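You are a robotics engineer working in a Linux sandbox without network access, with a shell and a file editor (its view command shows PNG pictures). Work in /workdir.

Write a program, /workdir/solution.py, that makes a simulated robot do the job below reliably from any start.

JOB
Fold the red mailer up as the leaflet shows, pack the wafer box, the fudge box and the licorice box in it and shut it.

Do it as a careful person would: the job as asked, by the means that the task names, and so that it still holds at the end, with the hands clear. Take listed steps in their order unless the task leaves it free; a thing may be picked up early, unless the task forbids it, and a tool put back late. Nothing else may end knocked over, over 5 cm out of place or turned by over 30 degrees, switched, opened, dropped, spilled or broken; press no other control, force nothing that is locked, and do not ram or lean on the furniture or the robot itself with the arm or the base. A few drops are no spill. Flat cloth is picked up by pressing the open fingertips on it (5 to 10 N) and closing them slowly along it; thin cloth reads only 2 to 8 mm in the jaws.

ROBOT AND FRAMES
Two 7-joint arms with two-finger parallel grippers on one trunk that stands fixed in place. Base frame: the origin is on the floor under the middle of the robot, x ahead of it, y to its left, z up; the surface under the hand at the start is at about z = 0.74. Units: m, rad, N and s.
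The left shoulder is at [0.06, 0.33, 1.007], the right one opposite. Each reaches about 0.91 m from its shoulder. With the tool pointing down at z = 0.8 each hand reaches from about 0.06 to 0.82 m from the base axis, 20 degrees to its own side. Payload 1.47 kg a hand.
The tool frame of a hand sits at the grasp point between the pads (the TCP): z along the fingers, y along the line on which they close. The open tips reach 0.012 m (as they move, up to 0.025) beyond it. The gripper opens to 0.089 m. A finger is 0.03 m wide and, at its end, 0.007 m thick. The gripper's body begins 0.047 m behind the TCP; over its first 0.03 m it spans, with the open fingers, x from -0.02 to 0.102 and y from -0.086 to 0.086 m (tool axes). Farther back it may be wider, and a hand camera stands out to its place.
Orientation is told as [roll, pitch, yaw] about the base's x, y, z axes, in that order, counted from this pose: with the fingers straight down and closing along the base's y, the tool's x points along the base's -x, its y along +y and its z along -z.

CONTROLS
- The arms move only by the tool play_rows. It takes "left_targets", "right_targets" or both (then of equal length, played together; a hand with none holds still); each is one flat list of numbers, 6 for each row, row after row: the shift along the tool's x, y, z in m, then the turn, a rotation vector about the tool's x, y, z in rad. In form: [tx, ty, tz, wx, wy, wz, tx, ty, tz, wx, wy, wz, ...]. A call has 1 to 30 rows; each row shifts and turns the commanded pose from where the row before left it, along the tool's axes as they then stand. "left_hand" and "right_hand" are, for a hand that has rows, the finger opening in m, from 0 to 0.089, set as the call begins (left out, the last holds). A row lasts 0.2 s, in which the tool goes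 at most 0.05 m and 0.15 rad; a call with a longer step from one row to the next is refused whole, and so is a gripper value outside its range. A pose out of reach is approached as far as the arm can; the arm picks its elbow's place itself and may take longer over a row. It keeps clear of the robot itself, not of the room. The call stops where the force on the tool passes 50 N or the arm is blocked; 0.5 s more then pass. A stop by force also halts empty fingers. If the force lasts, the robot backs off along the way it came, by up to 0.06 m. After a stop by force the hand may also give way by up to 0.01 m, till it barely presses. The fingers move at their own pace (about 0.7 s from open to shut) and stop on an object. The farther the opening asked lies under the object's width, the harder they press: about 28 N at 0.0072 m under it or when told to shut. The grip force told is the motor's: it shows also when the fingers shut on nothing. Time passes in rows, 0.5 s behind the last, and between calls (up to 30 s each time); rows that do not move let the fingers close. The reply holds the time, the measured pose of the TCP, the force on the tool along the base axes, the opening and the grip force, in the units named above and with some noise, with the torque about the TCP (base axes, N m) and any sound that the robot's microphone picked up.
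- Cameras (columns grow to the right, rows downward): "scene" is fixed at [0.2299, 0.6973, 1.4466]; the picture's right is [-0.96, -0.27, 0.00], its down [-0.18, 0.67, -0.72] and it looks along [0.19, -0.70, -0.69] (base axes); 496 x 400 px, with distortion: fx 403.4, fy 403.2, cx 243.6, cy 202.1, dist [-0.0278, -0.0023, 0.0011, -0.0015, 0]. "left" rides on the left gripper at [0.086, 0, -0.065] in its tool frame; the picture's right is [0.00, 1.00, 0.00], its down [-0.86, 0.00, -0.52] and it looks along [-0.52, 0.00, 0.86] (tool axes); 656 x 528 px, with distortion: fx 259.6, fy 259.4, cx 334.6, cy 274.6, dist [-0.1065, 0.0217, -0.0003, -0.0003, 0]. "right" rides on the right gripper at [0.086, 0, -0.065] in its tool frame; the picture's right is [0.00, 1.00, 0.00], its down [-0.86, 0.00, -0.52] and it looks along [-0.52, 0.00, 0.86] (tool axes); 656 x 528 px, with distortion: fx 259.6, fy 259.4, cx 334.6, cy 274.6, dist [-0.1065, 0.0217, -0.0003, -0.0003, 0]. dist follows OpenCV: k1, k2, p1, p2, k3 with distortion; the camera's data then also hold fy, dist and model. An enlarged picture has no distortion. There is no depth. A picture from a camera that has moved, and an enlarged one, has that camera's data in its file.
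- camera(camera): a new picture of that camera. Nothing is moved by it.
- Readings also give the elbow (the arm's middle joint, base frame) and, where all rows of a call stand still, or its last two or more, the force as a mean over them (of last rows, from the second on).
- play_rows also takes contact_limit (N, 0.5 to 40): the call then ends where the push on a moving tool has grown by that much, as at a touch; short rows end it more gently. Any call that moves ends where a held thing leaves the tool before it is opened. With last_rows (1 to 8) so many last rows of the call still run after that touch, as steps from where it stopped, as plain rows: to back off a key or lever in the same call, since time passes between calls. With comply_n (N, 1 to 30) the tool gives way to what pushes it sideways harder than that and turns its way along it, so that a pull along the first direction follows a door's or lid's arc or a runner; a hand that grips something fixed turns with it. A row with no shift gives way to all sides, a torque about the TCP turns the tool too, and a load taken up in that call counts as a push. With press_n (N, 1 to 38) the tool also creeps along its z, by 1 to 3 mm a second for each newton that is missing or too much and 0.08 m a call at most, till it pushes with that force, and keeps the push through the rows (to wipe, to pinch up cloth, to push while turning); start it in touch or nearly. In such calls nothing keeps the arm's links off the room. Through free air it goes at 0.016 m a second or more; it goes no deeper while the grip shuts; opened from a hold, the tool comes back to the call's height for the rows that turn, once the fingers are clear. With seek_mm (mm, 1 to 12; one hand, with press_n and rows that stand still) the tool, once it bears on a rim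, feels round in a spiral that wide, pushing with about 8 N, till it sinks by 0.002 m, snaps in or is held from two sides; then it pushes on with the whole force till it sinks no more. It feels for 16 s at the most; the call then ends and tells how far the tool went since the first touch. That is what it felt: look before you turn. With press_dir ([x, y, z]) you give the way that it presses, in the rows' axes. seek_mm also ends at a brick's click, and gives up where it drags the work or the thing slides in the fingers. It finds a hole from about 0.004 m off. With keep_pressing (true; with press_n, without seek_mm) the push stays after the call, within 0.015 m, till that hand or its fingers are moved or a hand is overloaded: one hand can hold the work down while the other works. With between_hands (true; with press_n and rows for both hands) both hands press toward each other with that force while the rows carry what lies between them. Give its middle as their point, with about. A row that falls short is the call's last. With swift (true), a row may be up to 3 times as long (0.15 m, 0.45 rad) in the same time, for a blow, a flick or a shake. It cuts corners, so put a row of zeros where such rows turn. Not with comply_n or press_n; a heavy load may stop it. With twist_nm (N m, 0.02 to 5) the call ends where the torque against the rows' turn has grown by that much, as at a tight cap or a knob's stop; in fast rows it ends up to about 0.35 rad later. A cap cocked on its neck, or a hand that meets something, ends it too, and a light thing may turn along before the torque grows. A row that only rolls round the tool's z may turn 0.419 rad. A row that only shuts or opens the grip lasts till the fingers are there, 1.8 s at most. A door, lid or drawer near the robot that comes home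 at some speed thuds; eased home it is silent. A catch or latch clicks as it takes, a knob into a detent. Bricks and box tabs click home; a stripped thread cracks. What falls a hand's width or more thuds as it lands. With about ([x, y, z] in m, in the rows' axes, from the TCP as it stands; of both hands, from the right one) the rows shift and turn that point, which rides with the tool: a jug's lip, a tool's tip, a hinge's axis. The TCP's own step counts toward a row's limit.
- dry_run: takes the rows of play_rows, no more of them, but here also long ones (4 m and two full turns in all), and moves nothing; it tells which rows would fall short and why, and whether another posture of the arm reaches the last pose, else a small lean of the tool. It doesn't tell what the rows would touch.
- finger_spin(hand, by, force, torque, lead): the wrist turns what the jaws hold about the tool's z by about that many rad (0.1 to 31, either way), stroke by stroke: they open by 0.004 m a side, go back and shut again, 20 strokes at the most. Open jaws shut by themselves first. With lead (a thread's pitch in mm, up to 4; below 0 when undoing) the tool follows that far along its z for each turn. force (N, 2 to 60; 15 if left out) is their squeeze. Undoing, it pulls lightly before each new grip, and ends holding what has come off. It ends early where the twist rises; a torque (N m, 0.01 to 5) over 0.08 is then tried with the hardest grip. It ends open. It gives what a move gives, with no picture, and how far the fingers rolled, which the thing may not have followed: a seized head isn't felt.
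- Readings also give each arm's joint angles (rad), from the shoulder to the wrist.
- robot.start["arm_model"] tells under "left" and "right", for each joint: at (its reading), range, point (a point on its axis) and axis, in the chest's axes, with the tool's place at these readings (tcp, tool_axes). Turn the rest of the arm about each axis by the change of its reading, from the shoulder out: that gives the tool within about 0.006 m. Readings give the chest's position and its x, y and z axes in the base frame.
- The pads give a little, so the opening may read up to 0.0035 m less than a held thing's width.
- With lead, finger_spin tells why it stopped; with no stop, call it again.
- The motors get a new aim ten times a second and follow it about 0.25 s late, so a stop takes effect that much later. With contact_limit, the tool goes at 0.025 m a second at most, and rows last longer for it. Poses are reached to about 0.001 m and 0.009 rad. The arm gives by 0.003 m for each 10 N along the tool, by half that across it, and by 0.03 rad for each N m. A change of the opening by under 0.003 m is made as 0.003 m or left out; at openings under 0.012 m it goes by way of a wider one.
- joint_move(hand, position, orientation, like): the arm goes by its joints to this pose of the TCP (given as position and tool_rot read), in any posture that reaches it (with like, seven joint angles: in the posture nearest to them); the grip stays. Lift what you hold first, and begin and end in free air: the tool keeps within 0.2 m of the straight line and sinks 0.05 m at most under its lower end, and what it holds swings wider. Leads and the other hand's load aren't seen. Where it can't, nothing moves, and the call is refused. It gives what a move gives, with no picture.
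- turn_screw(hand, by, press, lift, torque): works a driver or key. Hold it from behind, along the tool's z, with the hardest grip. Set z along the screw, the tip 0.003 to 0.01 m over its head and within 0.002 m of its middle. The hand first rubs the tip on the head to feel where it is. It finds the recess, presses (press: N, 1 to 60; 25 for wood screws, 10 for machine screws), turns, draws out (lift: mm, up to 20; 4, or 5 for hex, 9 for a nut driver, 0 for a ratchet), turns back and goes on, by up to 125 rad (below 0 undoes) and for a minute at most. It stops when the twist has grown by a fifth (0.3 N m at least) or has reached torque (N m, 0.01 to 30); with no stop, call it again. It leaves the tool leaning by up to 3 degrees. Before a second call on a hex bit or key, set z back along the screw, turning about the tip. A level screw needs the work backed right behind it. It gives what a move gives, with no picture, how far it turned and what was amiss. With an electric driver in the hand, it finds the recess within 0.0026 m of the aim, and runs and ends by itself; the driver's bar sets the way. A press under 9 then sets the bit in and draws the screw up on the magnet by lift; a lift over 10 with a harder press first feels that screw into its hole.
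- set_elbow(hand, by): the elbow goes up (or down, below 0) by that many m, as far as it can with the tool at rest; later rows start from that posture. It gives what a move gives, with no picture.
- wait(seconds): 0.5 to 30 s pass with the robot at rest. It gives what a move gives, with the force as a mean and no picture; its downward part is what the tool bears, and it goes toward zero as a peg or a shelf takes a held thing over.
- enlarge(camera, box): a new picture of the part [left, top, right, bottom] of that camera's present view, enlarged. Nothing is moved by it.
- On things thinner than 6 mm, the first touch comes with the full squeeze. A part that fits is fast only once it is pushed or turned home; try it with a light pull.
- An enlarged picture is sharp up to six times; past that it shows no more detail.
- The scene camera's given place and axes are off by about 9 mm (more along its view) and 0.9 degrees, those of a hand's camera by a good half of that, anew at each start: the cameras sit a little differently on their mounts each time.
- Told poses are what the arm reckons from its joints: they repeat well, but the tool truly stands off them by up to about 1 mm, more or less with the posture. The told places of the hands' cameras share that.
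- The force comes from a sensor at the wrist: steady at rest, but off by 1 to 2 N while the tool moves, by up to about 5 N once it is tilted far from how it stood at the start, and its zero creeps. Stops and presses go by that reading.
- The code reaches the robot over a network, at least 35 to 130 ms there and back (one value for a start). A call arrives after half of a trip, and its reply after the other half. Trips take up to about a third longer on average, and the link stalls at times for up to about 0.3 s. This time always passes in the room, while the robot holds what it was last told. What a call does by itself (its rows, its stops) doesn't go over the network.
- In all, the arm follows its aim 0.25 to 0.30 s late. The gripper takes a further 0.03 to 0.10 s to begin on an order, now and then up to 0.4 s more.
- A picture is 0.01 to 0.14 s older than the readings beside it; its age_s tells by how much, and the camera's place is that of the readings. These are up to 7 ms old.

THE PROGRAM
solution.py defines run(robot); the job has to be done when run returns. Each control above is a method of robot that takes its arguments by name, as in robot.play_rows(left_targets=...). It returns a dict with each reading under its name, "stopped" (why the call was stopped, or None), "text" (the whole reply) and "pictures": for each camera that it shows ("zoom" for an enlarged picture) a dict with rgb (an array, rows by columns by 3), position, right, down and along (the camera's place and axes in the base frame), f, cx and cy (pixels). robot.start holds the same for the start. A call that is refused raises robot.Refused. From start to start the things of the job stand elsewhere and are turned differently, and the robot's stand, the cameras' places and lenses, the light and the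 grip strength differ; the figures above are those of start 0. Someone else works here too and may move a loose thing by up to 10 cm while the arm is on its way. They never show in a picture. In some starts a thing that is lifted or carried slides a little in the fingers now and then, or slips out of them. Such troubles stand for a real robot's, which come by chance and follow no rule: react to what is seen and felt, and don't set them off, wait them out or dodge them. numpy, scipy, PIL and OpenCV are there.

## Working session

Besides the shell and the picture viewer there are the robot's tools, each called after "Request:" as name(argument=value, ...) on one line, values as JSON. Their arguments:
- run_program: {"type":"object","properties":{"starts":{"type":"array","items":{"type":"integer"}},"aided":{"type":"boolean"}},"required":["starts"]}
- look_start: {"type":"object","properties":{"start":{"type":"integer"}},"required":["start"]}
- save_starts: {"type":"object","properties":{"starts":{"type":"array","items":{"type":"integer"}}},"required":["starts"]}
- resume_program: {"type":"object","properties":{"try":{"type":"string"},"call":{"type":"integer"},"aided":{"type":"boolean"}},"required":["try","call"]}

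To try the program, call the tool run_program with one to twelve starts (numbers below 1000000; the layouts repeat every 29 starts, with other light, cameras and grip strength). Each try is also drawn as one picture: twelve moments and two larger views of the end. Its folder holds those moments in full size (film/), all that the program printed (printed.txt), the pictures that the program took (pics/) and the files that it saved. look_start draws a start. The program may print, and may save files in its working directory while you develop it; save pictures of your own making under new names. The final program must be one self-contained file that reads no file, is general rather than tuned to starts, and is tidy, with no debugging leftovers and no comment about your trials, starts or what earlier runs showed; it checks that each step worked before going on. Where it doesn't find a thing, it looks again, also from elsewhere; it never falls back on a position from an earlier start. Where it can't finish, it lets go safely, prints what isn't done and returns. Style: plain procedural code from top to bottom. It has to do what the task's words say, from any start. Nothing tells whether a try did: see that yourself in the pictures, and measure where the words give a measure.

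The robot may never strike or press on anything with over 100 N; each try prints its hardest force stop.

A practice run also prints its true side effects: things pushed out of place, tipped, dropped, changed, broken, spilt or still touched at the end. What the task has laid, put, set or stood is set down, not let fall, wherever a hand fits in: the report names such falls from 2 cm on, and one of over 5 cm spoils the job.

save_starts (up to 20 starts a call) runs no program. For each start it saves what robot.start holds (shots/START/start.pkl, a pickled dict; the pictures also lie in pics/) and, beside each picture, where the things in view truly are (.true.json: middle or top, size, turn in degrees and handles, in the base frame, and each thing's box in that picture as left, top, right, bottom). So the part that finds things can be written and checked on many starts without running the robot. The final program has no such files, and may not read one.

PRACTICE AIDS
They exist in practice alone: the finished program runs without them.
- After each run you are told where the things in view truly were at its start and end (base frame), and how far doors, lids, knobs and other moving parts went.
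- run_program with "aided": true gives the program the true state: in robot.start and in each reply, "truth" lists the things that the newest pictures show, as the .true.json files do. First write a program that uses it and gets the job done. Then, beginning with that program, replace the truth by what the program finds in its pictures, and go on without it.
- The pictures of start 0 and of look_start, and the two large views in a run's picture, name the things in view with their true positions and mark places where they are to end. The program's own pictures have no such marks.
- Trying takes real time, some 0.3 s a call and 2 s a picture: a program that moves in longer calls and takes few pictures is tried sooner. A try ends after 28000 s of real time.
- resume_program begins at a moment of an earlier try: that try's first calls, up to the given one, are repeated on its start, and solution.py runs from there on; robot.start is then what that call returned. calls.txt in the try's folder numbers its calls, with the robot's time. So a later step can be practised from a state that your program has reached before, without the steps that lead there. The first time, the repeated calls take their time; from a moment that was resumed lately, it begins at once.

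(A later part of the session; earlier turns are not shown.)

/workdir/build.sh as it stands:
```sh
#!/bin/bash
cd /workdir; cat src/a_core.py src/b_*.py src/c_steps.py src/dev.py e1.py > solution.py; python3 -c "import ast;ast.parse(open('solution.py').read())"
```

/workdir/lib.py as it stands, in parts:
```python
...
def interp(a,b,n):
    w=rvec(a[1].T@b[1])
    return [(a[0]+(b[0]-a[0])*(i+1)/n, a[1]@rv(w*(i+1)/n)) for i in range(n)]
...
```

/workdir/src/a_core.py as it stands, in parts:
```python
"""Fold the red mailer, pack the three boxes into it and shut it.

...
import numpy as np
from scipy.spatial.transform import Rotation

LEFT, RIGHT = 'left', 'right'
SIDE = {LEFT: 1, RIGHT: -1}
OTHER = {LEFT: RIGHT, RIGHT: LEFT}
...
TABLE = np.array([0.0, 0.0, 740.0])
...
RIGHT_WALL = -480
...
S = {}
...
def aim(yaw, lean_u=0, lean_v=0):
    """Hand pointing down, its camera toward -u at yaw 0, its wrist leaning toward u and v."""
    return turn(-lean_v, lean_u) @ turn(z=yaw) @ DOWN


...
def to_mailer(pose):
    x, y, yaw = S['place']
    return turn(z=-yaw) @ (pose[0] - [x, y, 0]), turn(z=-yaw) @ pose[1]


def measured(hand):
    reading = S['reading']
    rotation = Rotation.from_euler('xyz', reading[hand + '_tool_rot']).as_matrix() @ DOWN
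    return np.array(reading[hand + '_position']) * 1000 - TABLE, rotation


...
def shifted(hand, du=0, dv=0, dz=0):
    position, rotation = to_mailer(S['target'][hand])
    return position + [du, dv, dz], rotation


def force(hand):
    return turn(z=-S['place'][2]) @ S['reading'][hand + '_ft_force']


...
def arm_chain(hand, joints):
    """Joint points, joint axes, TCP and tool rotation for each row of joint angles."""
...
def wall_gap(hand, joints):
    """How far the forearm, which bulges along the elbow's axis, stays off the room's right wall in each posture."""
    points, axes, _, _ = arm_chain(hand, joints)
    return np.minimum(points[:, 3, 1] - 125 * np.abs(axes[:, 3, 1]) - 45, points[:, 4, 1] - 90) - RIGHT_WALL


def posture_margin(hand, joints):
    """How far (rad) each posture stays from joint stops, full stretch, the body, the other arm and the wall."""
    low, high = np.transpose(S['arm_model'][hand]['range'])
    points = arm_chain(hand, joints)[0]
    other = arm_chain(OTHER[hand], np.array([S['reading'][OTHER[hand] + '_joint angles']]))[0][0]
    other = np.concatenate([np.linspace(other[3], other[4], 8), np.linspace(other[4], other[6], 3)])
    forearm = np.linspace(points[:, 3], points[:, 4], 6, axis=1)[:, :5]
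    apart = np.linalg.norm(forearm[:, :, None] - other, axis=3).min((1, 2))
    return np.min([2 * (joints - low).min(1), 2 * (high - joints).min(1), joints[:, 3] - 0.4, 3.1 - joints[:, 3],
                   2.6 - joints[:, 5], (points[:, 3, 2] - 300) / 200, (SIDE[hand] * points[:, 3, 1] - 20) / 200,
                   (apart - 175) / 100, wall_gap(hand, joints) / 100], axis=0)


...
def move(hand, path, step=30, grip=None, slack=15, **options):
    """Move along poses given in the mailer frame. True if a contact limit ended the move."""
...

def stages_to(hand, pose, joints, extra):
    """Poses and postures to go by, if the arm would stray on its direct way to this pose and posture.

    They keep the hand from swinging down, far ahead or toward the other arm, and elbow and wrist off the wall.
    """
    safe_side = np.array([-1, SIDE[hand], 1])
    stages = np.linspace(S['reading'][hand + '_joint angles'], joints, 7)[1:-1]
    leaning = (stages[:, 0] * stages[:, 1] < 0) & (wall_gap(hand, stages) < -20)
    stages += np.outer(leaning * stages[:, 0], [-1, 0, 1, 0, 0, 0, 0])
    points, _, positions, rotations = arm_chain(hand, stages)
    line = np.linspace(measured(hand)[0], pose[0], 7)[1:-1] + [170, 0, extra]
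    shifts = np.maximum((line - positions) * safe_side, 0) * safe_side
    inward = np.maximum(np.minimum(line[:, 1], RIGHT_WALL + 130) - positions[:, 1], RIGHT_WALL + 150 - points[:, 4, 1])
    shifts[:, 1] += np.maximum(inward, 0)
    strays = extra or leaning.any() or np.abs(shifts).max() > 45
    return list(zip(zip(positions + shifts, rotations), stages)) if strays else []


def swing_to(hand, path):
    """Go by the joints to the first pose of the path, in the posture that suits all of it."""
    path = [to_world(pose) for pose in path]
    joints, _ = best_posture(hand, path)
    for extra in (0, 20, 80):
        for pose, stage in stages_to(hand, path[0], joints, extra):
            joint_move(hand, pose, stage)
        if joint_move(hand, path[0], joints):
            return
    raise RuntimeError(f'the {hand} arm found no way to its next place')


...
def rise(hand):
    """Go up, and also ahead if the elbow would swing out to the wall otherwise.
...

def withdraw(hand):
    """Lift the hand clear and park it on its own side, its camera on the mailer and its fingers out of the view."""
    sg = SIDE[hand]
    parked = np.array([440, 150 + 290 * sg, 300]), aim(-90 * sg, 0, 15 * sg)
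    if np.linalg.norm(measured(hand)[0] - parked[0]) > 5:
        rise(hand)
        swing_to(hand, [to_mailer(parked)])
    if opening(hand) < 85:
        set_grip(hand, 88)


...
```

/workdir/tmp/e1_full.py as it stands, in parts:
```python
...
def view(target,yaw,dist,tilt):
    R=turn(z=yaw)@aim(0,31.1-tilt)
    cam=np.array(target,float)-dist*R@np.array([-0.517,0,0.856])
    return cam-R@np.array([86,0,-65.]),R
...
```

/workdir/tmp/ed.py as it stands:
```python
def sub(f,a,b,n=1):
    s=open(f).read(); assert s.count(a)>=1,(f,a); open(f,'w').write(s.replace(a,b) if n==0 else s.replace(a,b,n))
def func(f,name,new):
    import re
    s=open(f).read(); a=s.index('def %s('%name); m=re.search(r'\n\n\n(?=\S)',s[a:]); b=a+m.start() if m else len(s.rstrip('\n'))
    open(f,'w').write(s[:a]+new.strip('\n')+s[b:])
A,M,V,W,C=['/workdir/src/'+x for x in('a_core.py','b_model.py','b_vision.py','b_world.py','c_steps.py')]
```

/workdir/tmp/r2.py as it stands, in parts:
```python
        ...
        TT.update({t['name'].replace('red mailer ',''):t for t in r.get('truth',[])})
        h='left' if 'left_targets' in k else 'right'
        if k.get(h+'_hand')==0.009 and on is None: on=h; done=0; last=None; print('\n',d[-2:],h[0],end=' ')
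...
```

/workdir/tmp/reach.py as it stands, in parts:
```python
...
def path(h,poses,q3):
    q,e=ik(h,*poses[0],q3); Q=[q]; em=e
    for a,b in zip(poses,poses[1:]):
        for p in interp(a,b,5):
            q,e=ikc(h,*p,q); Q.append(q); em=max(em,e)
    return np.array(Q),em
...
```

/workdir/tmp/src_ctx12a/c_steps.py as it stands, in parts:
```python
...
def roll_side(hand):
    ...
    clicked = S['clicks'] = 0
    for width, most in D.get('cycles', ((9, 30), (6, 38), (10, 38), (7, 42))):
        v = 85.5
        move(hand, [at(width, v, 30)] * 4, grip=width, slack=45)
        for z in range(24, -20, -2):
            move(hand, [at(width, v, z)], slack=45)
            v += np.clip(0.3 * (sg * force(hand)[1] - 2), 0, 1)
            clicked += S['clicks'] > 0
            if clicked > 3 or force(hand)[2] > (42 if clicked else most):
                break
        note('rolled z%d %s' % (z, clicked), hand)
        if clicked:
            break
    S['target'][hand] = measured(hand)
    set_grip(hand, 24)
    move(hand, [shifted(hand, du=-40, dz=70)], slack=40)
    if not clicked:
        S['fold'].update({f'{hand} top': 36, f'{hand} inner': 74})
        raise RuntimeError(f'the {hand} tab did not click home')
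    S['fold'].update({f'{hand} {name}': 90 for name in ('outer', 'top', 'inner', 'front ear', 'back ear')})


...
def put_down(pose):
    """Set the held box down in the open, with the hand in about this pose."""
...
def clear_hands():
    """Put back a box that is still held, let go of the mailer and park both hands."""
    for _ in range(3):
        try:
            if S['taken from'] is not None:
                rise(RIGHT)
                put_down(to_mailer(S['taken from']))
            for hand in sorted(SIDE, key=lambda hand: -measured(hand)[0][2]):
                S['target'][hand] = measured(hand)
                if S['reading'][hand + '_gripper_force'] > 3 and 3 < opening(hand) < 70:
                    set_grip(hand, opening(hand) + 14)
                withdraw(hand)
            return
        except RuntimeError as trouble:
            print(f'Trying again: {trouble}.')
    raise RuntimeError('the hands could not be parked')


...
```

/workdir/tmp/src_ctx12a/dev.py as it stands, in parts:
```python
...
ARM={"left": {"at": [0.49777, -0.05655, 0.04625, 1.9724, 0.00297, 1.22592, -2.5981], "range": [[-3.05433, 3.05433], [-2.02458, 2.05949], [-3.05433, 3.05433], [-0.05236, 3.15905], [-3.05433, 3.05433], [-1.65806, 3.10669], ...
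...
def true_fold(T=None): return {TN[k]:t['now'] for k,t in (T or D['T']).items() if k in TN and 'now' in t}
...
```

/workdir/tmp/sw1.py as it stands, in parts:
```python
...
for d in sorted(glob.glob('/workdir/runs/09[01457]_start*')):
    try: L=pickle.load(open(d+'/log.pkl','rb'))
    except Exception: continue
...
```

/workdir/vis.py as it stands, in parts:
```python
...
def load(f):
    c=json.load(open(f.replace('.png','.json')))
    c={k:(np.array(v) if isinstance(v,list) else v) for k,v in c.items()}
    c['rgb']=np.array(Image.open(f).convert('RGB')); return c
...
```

```bash
cd /workdir && grep -n "least_squares\|^import\|^from" src/*.py | head; cat > tmp/p2.py <<'E'
from ed import *
func(A,'stages_to','''
def stages_to(hand, position, joints, extra):
    """Poses and postures to go by, if the arm would stray on its direct way to this position and posture.

    They keep the hand from swinging down, far ahead or toward the other arm, and the whole arm off the wall.
    """
    present = S['reading'][hand + '_joint angles']
    line = np.linspace(measured(hand)[0], position, 11)[1:-1] + [170, 0, extra]
    low, high = np.tile(np.transpose(S['arm_model'][hand]['range']), 4) + [[0.1], [-0.1]]

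    def costs(stages):
        way = np.vstack([present, stages.reshape(4, 7), joints])
        postures = np.linspace(way[:-1], way[1:], 2, endpoint=False, axis=1).reshape(-1, 7)[1:]
        points, _, tcp, _ = arm_chain(hand, postures)
        strays = [*((line - tcp) * [-1, SIDE[hand], 1]).T, np.minimum(line[:, 1], RIGHT_WALL + 130) - tcp[:, 1],
                  RIGHT_WALL + 150 - points[:, 4, 1], -3 * wall_gap(hand, postures) - 30]
        return np.concatenate([np.maximum(np.ravel(strays), 0), 30 * np.diff(way, axis=0).ravel()])
    direct = np.clip(np.linspace(present, joints, 6)[1:-1].ravel(), low, high)
    if not extra and costs(direct).max() < 45:
        return []
    stages = least_squares(costs, direct, bounds=(low, high), max_nfev=25).x.reshape(4, 7)
    return list(zip(zip(*arm_chain(hand, stages)[2:]), stages))
''')
sub(A,"stages_to(hand, path[0], joints, extra)","stages_to(hand, path[0][0], joints, extra)")
sub(A,"from scipy.spatial","from scipy.optimize import least_squares\nfrom scipy.spatial")
E
cd tmp && python p2.py && cd .. && cat >> tmp/sw2.py <<'E'
E
time python tmp/sw2.py
```

```text
src/a_core.py:7:import cv2
src/a_core.py:8:import numpy as np
src/a_core.py:9:from scipy.spatial.transform import Rotation
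src/dev.py:4:import pickle, json, types, traceback
calls 2677 of 2093
wrist 2
    /090_start32 2 right 5 [-416. -456. -445.    0.  151.] [-1.07 -0.2   0.75  2.09  0.14  1.21  2.75] [-0.75 -0.46  0.9   2.11  0.63  1.36  1.52]
    /091_start32 2 right 5 [-416. -456. -445.    0.  151.] [-1.07 -0.2   0.75  2.09  0.14  1.21  2.75] [-0.75 -0.46  0.9   2.11  0.63  1.36  1.52]
bulge 20
    /091_start30 2 right 5 [-318. -618. -291.    0.  119.] [ 0.97 -0.69 -0.55  2.2  -0.34  1.56 -2.6 ] [-0.75 -0.46  0.9   2.11  0.63  1.35  1.52]
    /091_start32 500 right 5 [-361. -595. -386.    0.  498.] [ 0.45 -0.84 -0.52  2.92 -0.81  0.97 -1.66] [ 0.64  0.02  0.    2.35 -0.37  0.55 -2.19]
    /095_start55 2 right 5 [-315. -567. -294.   -1.  247.] [ 0.97 -0.35 -0.76  2.1  -0.25  1.31 -2.83] [-0.75 -0.46  0.9   2.11  0.63  1.36  1.52]
    /095_start51 2 right 5 [-314. -565. -294.   -1.  185.] [ 0.83 -0.38 -0.62  2.15 -0.23  1.31 -2.84] [-0.75 -0.46  0.9   2.11  0.63  1.36  1.52]
    /094_start49 2 right 5 [-257. -565. -225.    0.  254.] [ 0.53 -0.68 -0.12  2.6  -0.07  1.22 -2.68] [-0.75 -0.46  0.9   2.11  0.63  1.35  1.52]
    /094_start50 224 right 5 [-239. -525. -140.    0.  309.] [ 1.16 -0.24 -0.69  2.27  0.97  0.77 -1.84] [-0.75 -0.46  0.9   2.11  0.63  1.35  1.52]
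    /094_start49 607 right 5 [-265. -523. -140.    0.  390.] [ 1.31 -0.14 -1.07  2.2   1.2   1.02 -1.96] [-0.75 -0.46  0.9   2.11  0.63  1.35  1.52]
tcp y 15
    /090_start32 2 right 5 [-416. -456. -445.    0.  151.] [-1.07 -0.2   0.75  2.09  0.14  1.21  2.75] [-0.75 -0.46  0.9   2.11  0.63  1.36  1.52]
    /091_start32 2 right 5 [-416. -456. -445.    0.  151.] [-1.07 -0.2   0.75  2.09  0.14  1.21  2.75] [-0.75 -0.46  0.9   2.11  0.63  1.36  1.52]
    /090_start41 536 right 1 [-331. -401. -416.    0.  473.] [-0.71 -0.44  0.87  2.11  0.61  1.34  1.54] [-1.82 -0.86  1.5   2.22  1.11  0.94  2.62]
    /090_start41 544 right 1 [-332. -473. -410.    0.  482.] [-1.84 -0.8   1.57  2.24  1.13  0.87  2.48] [ 0.59 -0.    0.    2.46  0.4   0.27  1.72]
    /091_start32 492 right 1 [-303. -400. -389.    0.  539.] [-0.71 -0.44  0.87  2.11  0.61  1.34  1.54] [-0.6  -0.96  0.6   2.94  0.36  0.85 -2.59]
    /091_start32 500 right 5 [-361. -595. -386.    0.  498.] [ 0.45 -0.84 -0.52  2.92 -0.81  0.97 -1.66] [ 0.64  0.02  0.    2.35 -0.37  0.55 -2.19]
    /094_start49 556 right 1 [-362. -211. -385.    0.  451.] [-1.92 -1.01  1.21  1.89  0.49  2.04  2.2 ] [-1.7  -1.    1.2   2.42  0.79  1.66 -0.43]
sink 3
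    /094_start45 497 right 1 [-234. -417. -187.  -44.  468.] [ 1.16  0.45 -1.1   2.    0.86  1.    1.4 ] [ 0.66  0.14  0.    2.2  -0.35  0.58 -2.2 ]
    /091_start40 541 right 1 [-294. -439. -260.  -42.  495.] [ 1.06  0.42 -1.12  2.03  0.84  0.98  1.41] [ 0.65  0.02  0.    2.34 -0.37  0.56 -2.18]
    /091_start42 525 right 1 [-280. -492. -226.  -42.  532.] [ 1.84  0.34 -1.53  2.17  0.09  1.13 -1.06] [-1.51 -0.45  1.5   2.17  0.68  1.35  0.46]
apart 23
    /091_start30 2 right 5 [-318. -618. -291.    0.  119.] [ 0.97 -0.69 -0.55  2.2  -0.34  1.56 -2.6 ] [-0.75 -0.46  0.9   2.11  0.63  1.35  1.52]
    /094_start40 612 left 1 [385. 166. 278.   0. 123.] [-0.41 -0.21 -0.01  2.02  0.24  1.44  1.11] [ 1.57 -0.89 -1.2   2.07 -0.61  1.34  2.31]
    /095_start57 738 left 1 [200. 142. 176.   0. 144.] [-0.12 -0.16  0.51  2.41  0.11  0.88  2.01] [-0.42 -0.21  0.    2.05  0.24  1.41  1.1 ]
    /090_start39 673 left 1 [209. 141. 187.   0. 144.] [-0.22 -0.13  0.57  2.37  0.09  0.88  1.89] [-0.42 -0.21  0.    2.05  0.24  1.41  1.1 ]
    /095_start56 701 left 1 [203. 139. 181.   0. 145.] [-0.27 -0.14  0.63  2.38  0.11  0.88  1.94] [-0.42 -0.21  0.    2.05  0.24  1.41  1.1 ]
    /090_start38 675 left 1 [207. 136. 186.   0. 145.] [-0.47 -0.1   0.81  2.33  0.1   0.88  1.81] [-0.42 -0.21  0.    2.05  0.24  1.41  1.1 ]
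    /095_start54 722 left 1 [200. 119. 184.   0. 145.] [-0.48 -0.23  0.84  2.42  0.23  0.9   1.83] [-0.42 -0.21  0.    2.05  0.24  1.41  1.1 ]
real	0m34.023s
user	0m33.576s
sys	0m0.122s
```

```bash
cd /workdir && cat > tmp/p3.py <<'E'
from ed import *
func(A,'posture_margin','''
def arm_gap(hand, joints):
    """How far the forearm stays off the other arm, where that now stands, in each posture."""
    points = arm_chain(hand, joints)[0]
    other = arm_chain(OTHER[hand], np.array([S['reading'][OTHER[hand] + '_joint angles']]))[0][0]
    other = np.concatenate([np.linspace(other[3], other[4], 8), np.linspace(other[4], other[6], 3)])
    forearm = np.linspace(points[:, 3], points[:, 4], 6, axis=1)[:, :5]
    return np.linalg.norm(forearm[:, :, None] - other, axis=3).min((1, 2)) - 175


def posture_margin(hand, joints):
    """How far (rad) each posture stays from joint stops, full stretch, the body, the other arm and the wall."""
    low, high = np.transpose(S['arm_model'][hand]['range'])
    elbow = arm_chain(hand, joints)[0][:, 3]
    return np.min([2 * (joints - low).min(1), 2 * (high - joints).min(1), joints[:, 3] - 0.4, 3.1 - joints[:, 3],
                   2.6 - joints[:, 5], (elbow[:, 2] - 300) / 200, (SIDE[hand] * elbow[:, 1] - 20) / 200,
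                   arm_gap(hand, joints) / 100, wall_gap(hand, joints) / 100], axis=0)
''')
sub(A,"-3 * wall_gap(hand, postures) - 30]","-3 * wall_gap(hand, postures) - 30, -arm_gap(hand, postures)]")
sub(A,"They keep the hand from swinging down, far ahead or toward the other arm, and the whole arm off the wall.","They keep the hand from swinging down, far ahead or across, and the arm off the wall and the other arm.")
# getting free
sub(A,'''def withdraw(hand):
    """Lift the hand clear and park it on its own side, its camera on the mailer and its fingers out of the view."""
    sg = SIDE[hand]
    parked = np.array([440, 150 + 290 * sg, 300]), aim(-90 * sg, 0, 15 * sg)
    if np''','''def parking(hand):
    """The hand's pose at rest: on its own side, its camera on the mailer and its fingers out of the view."""
    return np.array([440, 150 + 290 * SIDE[hand], 300]), aim(-90 * SIDE[hand], 0, 15 * SIDE[hand])


def sidestep(hand):
    """Get a hand that is stuck in the air off the wall or out from under the other arm."""
    position, rotation = S['target'][hand] = measured(hand)
    if position[2] > 100:
        step = np.clip(parking(hand)[0][1] - position[1], -70, 70)
        move(hand, [to_mailer((position + [0, step, 0], rotation))], step=5, slack=80, contact_limit=5)


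def withdraw(hand):
    parked = parking(hand)
    if np''')
sub(C,'''    for _ in range(3):
        try:
            if S['taken from'] is not None:
                rise(RIGHT)
                put_down(to_mailer(S['taken from']))
            for hand in sorted(SIDE, key=lambda hand: -measured(hand)[0][2]):
''','''    hand = RIGHT
    for tries in range(5):
        try:
            if tries:
                sidestep(hand)
            if S['taken from'] is not None:
                hand = RIGHT
                rise(RIGHT)
                put_down(to_mailer(S['taken from']))
            for hand in sorted(SIDE, key=lambda hand: measured(hand)[0][2], reverse=tries != 2):
''')
E
cd tmp && python p3.py && cd .. && time python tmp/sw2.py | grep -A4 "^calls\|^apart\|^bulge"
```

```text
calls 2677 of 2093
wrist 2
    /090_start32 2 right 5 [-416. -456. -445.    0.  151.] [-1.07 -0.2   0.75  2.09  0.14  1.21  2.75] [-0.75 -0.46  0.9   2.11  0.63  1.36  1.52]
    /091_start32 2 right 5 [-416. -456. -445.    0.  151.] [-1.07 -0.2   0.75  2.09  0.14  1.21  2.75] [-0.75 -0.46  0.9   2.11  0.63  1.36  1.52]
bulge 20
    /091_start30 2 right 5 [-318. -618. -291.    0.  119.] [ 0.97 -0.69 -0.55  2.2  -0.34  1.56 -2.6 ] [-0.75 -0.46  0.9   2.11  0.63  1.35  1.52]
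    /091_start32 500 right 5 [-361. -595. -386.    0.  498.] [ 0.45 -0.84 -0.52  2.92 -0.81  0.97 -1.66] [ 0.64  0.02  0.    2.35 -0.37  0.55 -2.19]
    /095_start55 2 right 5 [-315. -567. -294.   -1.  247.] [ 0.97 -0.35 -0.76  2.1  -0.25  1.31 -2.83] [-0.75 -0.46  0.9   2.11  0.63  1.36  1.52]
    /095_start51 2 right 5 [-314. -565. -294.   -1.  185.] [ 0.83 -0.38 -0.62  2.15 -0.23  1.31 -2.84] [-0.75 -0.46  0.9   2.11  0.63  1.36  1.52]
--
apart 23
    /091_start30 2 right 5 [-318. -618. -291.    0.  119.] [ 0.97 -0.69 -0.55  2.2  -0.34  1.56 -2.6 ] [-0.75 -0.46  0.9   2.11  0.63  1.35  1.52]
    /094_start40 612 left 1 [385. 166. 278.   0. 123.] [-0.41 -0.21 -0.01  2.02  0.24  1.44  1.11] [ 1.57 -0.89 -1.2   2.07 -0.61  1.34  2.31]
    /095_start57 738 left 1 [200. 142. 176.   0. 144.] [-0.12 -0.16  0.51  2.41  0.11  0.88  2.01] [-0.42 -0.21  0.    2.05  0.24  1.41  1.1 ]
    /090_start39 673 left 1 [209. 141. 187.   0. 144.] [-0.22 -0.13  0.57  2.37  0.09  0.88  1.89] [-0.42 -0.21  0.    2.05  0.24  1.41  1.1 ]
real	0m51.016s
user	0m50.923s
sys	0m0.052s
```

```bash
cd /workdir && cat > tmp/sw4.py <<'E'
import sys,pickle,glob,numpy as np
sys.path.insert(0,'/workdir')
import off
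from off import *
np.set_printoptions(precision=2,suppress=True,linewidth=220)
S['arm_model']=ARM; S['chest']=np.array([0,0,1007.])-TABLE; S['place']=np.zeros(3); S['target']={}
T=pickle.load(open('/workdir/tmp/swings.pkl','rb'))
for key in (('30',2),('116',615),('116',567),('55',540),('57',253),('40',612)):
    name,c,h,reading,pose,like=[t for t in T if t[0].endswith(key[0]) and t[1]==key[1]][0]
    S['reading']=reading; t=time.time(); st=stages_to(h,pose[0],like,0); print(name,c,h,'%.2fs'%(time.time()-t),'other',measured(OTHER[h])[0].round(0))
    for q in [np.array(reading[h+'_joint angles'])]+[s[1] for s in st]+[like]:
        P,A,tcp,R=arm_chain(h,q[None]); print('   ',q,'tcp',tcp[0].round(0),'z',R[0][:,2],'wrist',P[0,4].round(0),'gaps',wall_gap(h,q[None]).round(0),arm_gap(h,q[None]).round(0))
E
python tmp/sw4.py
```

```text
/091_start30 2 right 0.40s other [452.  99. 291.]
    [ 0.97 -0.69 -0.55  2.2  -0.34  1.56 -2.6 ] tcp [ 370. -279.  343.] z [-0. -0. -1.] wrist [ 305. -318.  590.] gaps [-138.] [331.]
    [ 0.67  0.3   0.07  1.76 -0.82  2.22 -1.78] tcp [ 416. -249.  331.] z [-0.2  -0.96 -0.21] wrist [416. -14. 439.] gaps [100.] [7.]
    [ 0.3   0.04  0.27  1.79 -0.49  2.03 -0.95] tcp [ 392. -260.  337.] z [-0.31 -0.69 -0.66] wrist [ 410. -108.  545.] gaps [32.] [104.]
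    [-0.06 -0.13  0.47  1.89 -0.12  1.8  -0.13] tcp [ 377. -223.  317.] z [-0.32 -0.33 -0.89] wrist [ 391. -166.  569.] gaps [14.] [160.]
    [-0.42 -0.29  0.67  2.    0.25  1.58  0.7 ] tcp [ 393. -178.  310.] z [-0.21  0.02 -0.98] wrist [ 372. -198.  567.] gaps [34.] [185.]
    [-0.75 -0.46  0.9   2.11  0.63  1.35  1.52] tcp [ 440. -140.  300.] z [ 0.    0.26 -0.97] wrist [ 364. -200.  539.] gaps [87.] [176.]
097_start116 615 right 0.33s other [440. 440. 299.]
    [ 1.18  0.54 -1.51  1.68  0.33  1.94  2.73] tcp [ 437. -334.  293.] z [-0.51  0.   -0.86] wrist [ 503. -304.  540.] gaps [86.] [375.]
    [ 0.7   0.21 -0.8   1.65  0.07  1.91  2.19] tcp [ 437. -344.  296.] z [-0.54 -0.01 -0.84] wrist [ 508. -330.  544.] gaps [16.] [458.]
    [ 0.16  0.05 -0.05  1.84 -0.17  1.82  1.64] tcp [ 411. -333.  279.] z [-0.51 -0.23 -0.83] wrist [ 473. -281.  524.] gaps [-11.] [478.]
    [-0.54 -0.3   0.5   1.98  0.02  1.68  1.1 ] tcp [ 397. -334.  331.] z [-0.26 -0.11 -0.96] wrist [ 387. -301.  587.] gaps [24.] [439.]
    [-1.19 -0.43  0.96  2.1   0.3   1.54  0.56] tcp [ 414. -349.  273.] z [-0.23  0.02 -0.97] wrist [ 401. -328.  530.] gaps [62.] [379.]
    [-1.75 -0.55  1.5   2.2   0.64  1.43  0.01] tcp [ 428. -330.  154.] z [-0.28  0.2  -0.94] wrist [ 438. -338.  411.] gaps [52.] [352.]
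097_start116 567 right 0.36s other [440. 440. 299.]
    [ 1.05  0.8  -1.48  1.4   0.59  2.13  2.75] tcp [ 483. -257.  293.] z [-0.51 -0.   -0.86] wrist [ 550. -228.  540.] gaps [162.] [356.]
    [ 0.61  0.36 -0.79  1.49  0.35  2.04  2.24] tcp [ 461. -289.  303.] z [-0.57  0.2  -0.8 ] wrist [ 541. -330.  545.] gaps [33.] [452.]
    [ 0.15  0.06 -0.04  1.68  0.11  1.92  1.73] tcp [ 419. -258.  325.] z [-0.5   0.05 -0.86] wrist [ 477. -280.  575.] gaps [-10.] [478.]
    [-0.46 -0.24  0.52  1.84  0.17  1.76  1.22] tcp [ 407. -260.  359.] z [-0.25  0.04 -0.97] wrist [ 396. -273.  617.] gaps [15.] [447.]
    [-1.06 -0.35  0.98  1.98  0.35  1.59  0.71] tcp [ 433. -271.  300.] z [-0.21  0.09 -0.97] wrist [ 412. -282.  557.] gaps [71.] [398.]
    [-1.59 -0.46  1.5   2.1   0.58  1.44  0.2 ] tcp [ 451. -263.  190.] z [-0.26  0.16 -0.95] wrist [ 448. -278.  448.] gaps [112.] [361.]
/095_start55 540 right 0.46s other [441. 440. 300.]
    [-1.37 -0.63  1.08  2.27  0.97  0.84 -0.79] tcp [ 561. -379.  292.] z [ 0.51  0.   -0.86] wrist [ 388. -326.  476.] gaps [64.] [326.]
    [-1.02 -0.53  0.74  2.16  0.49  0.97 -0.78] tcp [ 528. -381.  363.] z [ 0.43 -0.07 -0.9 ] wrist [ 361. -330.  553.] gaps [60.] [366.]
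    [-0.58 -0.33  0.46  2.02  0.02  1.15 -0.78] tcp [ 511. -377.  367.] z [ 0.24 -0.15 -0.96] wrist [ 378. -330.  584.] gaps [29.] [436.]
    [-0.08 -0.08  0.18  1.84 -0.39  1.4  -0.77] tcp [ 520. -370.  340.] z [ 0.02 -0.38 -0.92] wrist [ 439. -288.  571.] gaps [-12.] [476.]
    [ 0.38  0.4  -0.41  1.59 -0.11  1.47 -0.77] tcp [ 564. -368.  212.] z [-0.28 -0.26 -0.92] wrist [ 561. -302.  462.] gaps [20.] [465.]
    [ 0.61  0.74 -0.9   1.42  0.36  1.49 -0.76] tcp [ 608. -368.  169.] z [-0.28 -0.14 -0.95] wrist [ 605. -310.  421.] gaps [80.] [436.]
/095_start57 253 right 0.44s other [469. 215.  28.]
    [ 0.62  0.25 -0.51  1.77  1.14  1.38 -2.12] tcp [560. -52. 311.] z [-0.1   0.83 -0.56] wrist [ 512. -249.  471.] gaps [29.] [405.]
    [ 0.78  0.05 -0.51  1.83  0.51  0.82 -1.5 ] tcp [ 616. -109.  353.] z [ 0.35  0.45 -0.82] wrist [ 458. -214.  528.] gaps [8.] [416.]
    [ 0.94 -0.   -0.5   2.02 -0.14  0.27 -0.88] tcp [632. -64. 379.] z [ 0.7   0.29 -0.65] wrist [ 418. -165.  483.] gaps [13.] [370.]
    [ 0.95 -0.01 -0.64  2.13 -0.78 -0.28 -0.25] tcp [619. -45. 423.] z [ 0.82  0.47 -0.33] wrist [ 424. -212.  449.] gaps [-0.] [385.]
    [ 0.88  0.07 -0.86  2.12 -1.38 -0.81  0.37] tcp [569. -86. 388.] z [ 0.64  0.71 -0.31] wrist [ 454. -313.  429.] gaps [-2.] [443.]
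    [ 1.    0.22 -0.9   2.04 -1.92 -1.34  1.  ] tcp [382. -40. 310.] z [-0.1   0.82 -0.56] wrist [ 473. -258.  414.] gaps [42.] [388.]
/094_start40 612 left 0.00s other [441. 158. 293.]
    [-0.41 -0.21 -0.01  2.02  0.24  1.44  1.11] tcp [440. 439. 311.] z [ 0.   -0.26 -0.97] wrist [372. 470. 558.] gaps [648.] [140.]
    [ 1.57 -0.89 -1.2   2.07 -0.61  1.34  2.31] tcp [494. 289. 275.] z [ 0.03 -0.26 -0.97] wrist [423. 394. 500.] gaps [784.] [101.]
```

```bash
cd /workdir && cat > tmp/p4.py <<'E'
from ed import *
func(A,'stages_to','''
def stages_to(hand, joints, extra):
    """Poses and postures to go by, if the arm would stray on its direct way to this posture.

    They keep the hand from swinging down, far ahead or across, and the arm off the wall and the other arm.
    """
    present = S['reading'][hand + '_joint angles']
    low, high = np.tile(np.transpose(S['arm_model'][hand]['range']), 4) + [[0.1], [-0.1]]

    def costs(stages):
        way = np.vstack([present, stages.reshape(4, 7), joints])
        postures = np.array([np.interp(np.linspace(0, 5, 11), range(6), angles) for angles in way.T]).T
        points, _, tcp, _ = arm_chain(hand, postures)
        off_line = (np.linspace(tcp[0], tcp[-1], 11) + [170, 0, extra] - tcp) * [-1, SIDE[hand], 1]
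        too_near = np.maximum(0, np.transpose([RIGHT_WALL + 130 - tcp[:, 1], RIGHT_WALL + 150 - points[:, 4, 1],
                                               -3 * wall_gap(hand, postures) - 30, -arm_gap(hand, postures)]))
        strays = np.hstack([off_line, too_near - np.linspace(too_near[0], too_near[-1], 11)])[1:-1]
        return np.concatenate([np.maximum(strays, 0).ravel(), 30 * np.diff(way, axis=0).ravel()])
    direct = np.clip(np.linspace(present, joints, 6)[1:-1].ravel(), low, high)
    if not extra and costs(direct).max() < 40:
        return []
    stages = least_squares(costs, direct, bounds=(low, high), max_nfev=25).x.reshape(4, 7)
    return list(zip(zip(*arm_chain(hand, stages)[2:]), stages))
''')
sub(A,"stages_to(hand, path[0][0], joints, extra)","stages_to(hand, joints, extra)")
E
cd tmp && python p4.py && cd .. && sed -i 's/stages_to(h,pose\[0\],like,0)/stages_to(h,like,0)/' tmp/sw4.py && python tmp/sw4.py | head -14; cat >> tmp/sw2.py <<'E'
print('worse than the ends')
for r in R:
    P,A,tcp,_=arm_chain(r[2],np.array(r[9:11]))
    b=(P[:,3,1]-125*abs(A[:,3,1])-45).min()
    if r[4]<min(P[:,4,1].min()-5,-365) or r[5]<min(b-2,-506): print('   ',*r[:4],np.array(r[4:9]).round(0),r[9],r[10])
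E
python tmp/sw2.py | grep -A3 "^calls\|^apart\|^sink"; python tmp/sw2.py | grep -A30 "^worse"
```

```text
/091_start30 2 right 0.00s other [452.  99. 291.]
    [ 0.97 -0.69 -0.55  2.2  -0.34  1.56 -2.6 ] tcp [ 370. -279.  343.] z [-0. -0. -1.] wrist [ 305. -318.  590.] gaps [-138.] [331.]
    [-0.75 -0.46  0.9   2.11  0.63  1.35  1.52] tcp [ 440. -140.  300.] z [ 0.    0.26 -0.97] wrist [ 364. -200.  539.] gaps [87.] [176.]
097_start116 615 right 0.47s other [440. 440. 299.]
    [ 1.18  0.54 -1.51  1.68  0.33  1.94  2.73] tcp [ 437. -334.  293.] z [-0.51  0.   -0.86] wrist [ 503. -304.  540.] gaps [86.] [375.]
    [ 0.69  0.21 -0.8   1.66  0.07  1.91  2.19] tcp [ 436. -345.  294.] z [-0.55 -0.01 -0.84] wrist [ 509. -332.  541.] gaps [16.] [458.]
    [ 0.17  0.05 -0.05  1.85 -0.16  1.82  1.64] tcp [ 409. -331.  278.] z [-0.51 -0.22 -0.83] wrist [ 472. -281.  523.] gaps [-11.] [478.]
    [-0.53 -0.29  0.51  1.98  0.02  1.68  1.1 ] tcp [ 397. -331.  329.] z [-0.26 -0.1  -0.96] wrist [ 388. -300.  585.] gaps [24.] [440.]
    [-1.18 -0.43  0.97  2.1   0.31  1.54  0.56] tcp [ 414. -341.  271.] z [-0.23  0.03 -0.97] wrist [ 402. -322.  528.] gaps [68.] [379.]
    [-1.75 -0.55  1.5   2.2   0.64  1.43  0.01] tcp [ 428. -330.  154.] z [-0.28  0.2  -0.94] wrist [ 438. -338.  411.] gaps [52.] [352.]
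097_start116 567 right 0.44s other [440. 440. 299.]
    [ 1.05  0.8  -1.48  1.4   0.59  2.13  2.75] tcp [ 483. -257.  293.] z [-0.51 -0.   -0.86] wrist [ 550. -228.  540.] gaps [162.] [356.]
    [ 0.61  0.36 -0.79  1.49  0.35  2.04  2.24] tcp [ 461. -289.  303.] z [-0.57  0.2  -0.8 ] wrist [ 541. -330.  545.] gaps [33.] [452.]
    [ 0.15  0.06 -0.04  1.68  0.11  1.92  1.73] tcp [ 419. -258.  325.] z [-0.5   0.05 -0.86] wrist [ 477. -281.  575.] gaps [-10.] [478.]
calls 2689 of 2093
wrist 2
    /090_start32 2 right 1 [-416. -456. -445.    0.  151.] [-1.07 -0.2   0.75  2.09  0.14  1.21  2.75] [-0.75 -0.46  0.9   2.11  0.63  1.36  1.52]
    /091_start32 2 right 1 [-416. -456. -445.    0.  151.] [-1.07 -0.2   0.75  2.09  0.14  1.21  2.75] [-0.75 -0.46  0.9   2.11  0.63  1.36  1.52]
--
sink 0
apart 22
    /094_start40 612 left 1 [385. 166. 278.   0. 123.] [-0.41 -0.21 -0.01  2.02  0.24  1.44  1.11] [ 1.57 -0.89 -1.2   2.07 -0.61  1.34  2.31]
    /095_start57 738 left 1 [200. 142. 176.   0. 144.] [-0.12 -0.16  0.51  2.41  0.11  0.88  2.01] [-0.42 -0.21  0.    2.05  0.24  1.41  1.1 ]
    /090_start39 673 left 1 [209. 141. 187.   0. 144.] [-0.22 -0.13  0.57  2.37  0.09  0.88  1.89] [-0.42 -0.21  0.    2.05  0.24  1.41  1.1 ]
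worse than the ends
    /090_start31 569 right 1 [-212. -518. -140.    0.  499.] [ 1.12 -0.24 -0.56  2.17  0.01  0.76  2.01] [-0.75 -0.46  0.9   2.11  0.64  1.36  1.52]
    /094_start50 2 right 1 [-215. -512. -149.    0.  340.] [ 0.95 -0.21 -0.45  2.07 -0.1   1.26 -2.61] [-0.75 -0.46  0.9   2.11  0.63  1.35  1.52]
    /094_start50 224 right 1 [-233. -528. -140.    0.  309.] [ 1.16 -0.24 -0.69  2.27  0.97  0.77 -1.84] [-0.75 -0.46  0.9   2.11  0.63  1.35  1.52]
```

```bash
cd /workdir && cat > tmp/p5.py <<'E'
from ed import *
sub(A,"    if not extra and costs(direct).max() < 40:\n","    if not extra and costs(direct).max() < 40 and wall_gap(hand, np.array([present, joints])).min() > -10:\n")
sub(C,"    move(hand, [shifted(hand, du=-40, dz=70)], slack=40)\n    if not clicked","    move(hand, [shifted(hand, du=-40, dz=70), shifted(hand, du=-40, dv=70 * sg, dz=100)], slack=40)\n    if not clicked")
E
cd tmp && python p5.py && cd .. && python tmp/sw2.py | grep -A30 "^worse\|^calls" | grep -A5 "^worse\|^calls"; python - <<'E'
import pickle,glob,sys,numpy as np
sys.path.insert(0,'/workdir')
from off import *
# the last rows of each roll, in all recent runs
for d in sorted(glob.glob('/workdir/runs/09[0-57]_start*')):
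    try: L=pickle.load(open(d+'/log.pkl','rb'))
    except Exception: continue
    TT={}; out=[]
    for i,(n,k,r,p,tag) in enumerate(L):
        if 'heard: click' in r['text']:
            h='left' if 'left_targets' in k else 'right'; seq=[]
            for j in range(i,min(i+8,len(L))):
                TT.update({t['name'].replace('red mailer ',''):t for t in L[j][2].get('truth',[])})
                seq.append(L[j][2].get(h+'_ft_force',[0,0,0])[2])
            T2={}
            for j in range(i,len(L)): T2.update({t['name'].replace('red mailer ',''):t for t in L[j][2].get('truth',[])})
            F=true_fold(T2); out.append('%s before %.0f F%s end %.0f/%.0f'%(h[0],L[i-1][2][h+'_ft_force'][2],np.round(seq[:5]).astype(int).tolist(),F.get(h+' top',-1),F.get(h+' inner',-1)))
    print(d[-12:],' | '.join(out))
E
```

```text
calls 2805 of 2093
wrist 2
    /090_start32 2 right 5 [-416. -456. -445.    0.  151.] [-1.07 -0.2   0.75  2.09  0.14  1.21  2.75] [-0.75 -0.46  0.9   2.11  0.63  1.36  1.52]
    /091_start32 2 right 5 [-416. -456. -445.    0.  151.] [-1.07 -0.2   0.75  2.09  0.14  1.21  2.75] [-0.75 -0.46  0.9   2.11  0.63  1.36  1.52]
bulge 20
    /091_start30 2 right 5 [-318. -618. -279.    0.  239.] [ 0.97 -0.69 -0.55  2.2  -0.34  1.56 -2.6 ] [-0.75 -0.46  0.9   2.11  0.63  1.35  1.52]
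--
worse than the ends
/090_start31 r before 13 F[16, 18, 5, 23, 26] end 88/91 | l before 14 F[16, 19, 4, 23, 28] end 90/89
/090_start32 
/090_start33 
/090_start38 r before 19 F[23, 25, 29, 31, 0] end 88/92 | l before 24 F[29, 33, 36, 40, 2] end 91/88
/090_start39 r before 14 F[16, 3, 19, 22, 25] end 89/90 | l before 26 F[30, 35, 38, 42, 2] end 89/90
/090_start41 r before 13 F[15, 17, 20, 22, 0] end 86/93 | l before 14 F[18, 3, 23, 28, 31] end 93/87
/091_start30 r before 15 F[18, 20, 24, 2, 26] end 90/89 | l before 13 F[16, 3, 17, 22, 26] end 91/89
/091_start32 r before 16 F[19, 4, 23, 27, 28] end 90/90 | l before 14 F[19, 4, 25, 30, 33] end 92/87
/091_start33 
/091_start40 r before 16 F[18, 3, 23, 24, 27] end 89/91 | l before 15 F[20, 24, 29, 33, 1] end 93/86
/091_start42 r before 14 F[17, 20, 23, 25, 1] end 88/92 | l before 4 F[1, 14, 18, 20, 25] end 90/90
/091_start43 r before 14 F[16, 20, 22, 25, 0] end 86/93 | l before 15 F[20, 24, 28, 31, 2] end 91/88
/092_start30 r before 27 F[30, 3, 33, 36, 37] end 93/86 | l before 14 F[18, 3, 22, 28, 32] end 93/86
/092_start33 r before 25 F[27, 30, 33, 36, 34] end 94/86 | l before 12 F[17, 19, 23, 26, 2] end 90/89
/092_start40 r before 14 F[16, 18, 21, 3, 24] end 88/91 | l before 12 F[14, 17, 22, 25, 3] end 89/90
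/093_start33 r before 22 F[24, 27, 30, 32, 0] end 82/97 | l before 27 F[30, 34, 38, 43, 0] end 89/90
/093_start40 r before 13 F[16, 19, 3, 22, 25] end 88/92 | l before 12 F[17, 21, 23, 28, 3] end 91/89
/094_start40 r before 14 F[16, 19, 3, 23, 26] end 89/90 | l before 14 F[16, 18, 22, 28, 1] end 90/89
/094_start44 r before 4 F[6, 28, 31, 35, 38] end 93/86 | l before 14 F[18, 22, 27, 30, 0] end 92/88
/094_start45 r before 13 F[16, 1, 21, 23, 25] end 90/90 | l before 16 F[19, 4, 24, 28, 34] end 93/87
/094_start48 r before 2 F[29, 32, 34, 37, 34] end 93/86 | l before 19 F[22, 5, 30, 32, 37] end 92/87
/094_start49 r before 18 F[4, 21, 24, 26, 29] end 89/91 | l before 13 F[16, 19, 3, 28, 34] end 93/86
/094_start50 r before 14 F[16, 19, 22, 24, 2] end 88/91 | l before 16 F[19, 5, 27, 32, 36] end 93/86
/095_start51 r before 25 F[27, 3, 30, 33, 36] end 94/86 | l before 12 F[15, 18, 22, 27, 3] end 90/89
/095_start52 r before 12 F[14, 17, 18, 21, 0] end 85/94 | l before 13 F[15, 18, 24, 27, 0] end 90/89
/095_start53 r before 13 F[15, 18, 21, 23, 1] end 86/94 | l before 13 F[16, 20, 25, 28, -1] end 91/89
/095_start54 r before 14 F[17, 19, 22, 25, 1] end 88/91 | l before 2 F[17, 2, 18, 23, 28] end 91/89
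/095_start55 r before 27 F[31, 32, 35, 38, 1] end 88/92 | l before 13 F[14, 3, 21, 23, 28] end 91/89
/095_start56 r before 15 F[18, 20, 23, 3, 28] end 90/89 | l before 15 F[18, 4, 23, 28, 30] end 92/88
/095_start57 r before 9 F[13, 15, 18, 22, 3] end 87/93 | l before 15 F[18, 20, 25, 30, 3] end 90/90
097_start116 r before 15 F[18, 2, 23, 26, 28] end 90/89 | l before 4 F[28, 31, 38, 43, -1] end 93/87
097_start162 r before 17 F[3, 20, 22, 26, 28] end 86/94
```

```bash
cd /workdir && cat > tmp/p6.py <<'E'
from ed import *
sub(C,"            if clicked > 3 or force(hand)[2] > (42 if clicked else most):","            if clicked > 7 or force(hand)[2] > (28 if clicked > 3 else 42 if clicked else most):")
E
cd tmp && python p6.py && cd .. && ./build.sh && ls runs/096_start162 && grep -n -i "click" runs/096_start162/calls.txt | head -3; sed -n 430,450p runs/096_start162/calls.txt | cut -c1-200
```

```text
calls.txt
film
film.png
pics
printed.txt
solution.py
430 753.4 s play_rows
431 754.9 s play_rows
432 756.6 s play_rows
433 757.4 s play_rows
434 758.8 s play_rows
435 759.5 s play_rows
436 760.3 s play_rows
437 761.2 s play_rows
438 761.9 s play_rows
439 762.7 s play_rows
440 763.5 s play_rows
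441 764.3 s play_rows
442 765.0 s play_rows
443 765.8 s play_rows
444 766.6 s play_rows
445 767.4 s play_rows
446 768.1 s play_rows
447 769.5 s play_rows
448 770.3 s play_rows
449 771.0 s play_rows
450 771.8 s play_rows
```

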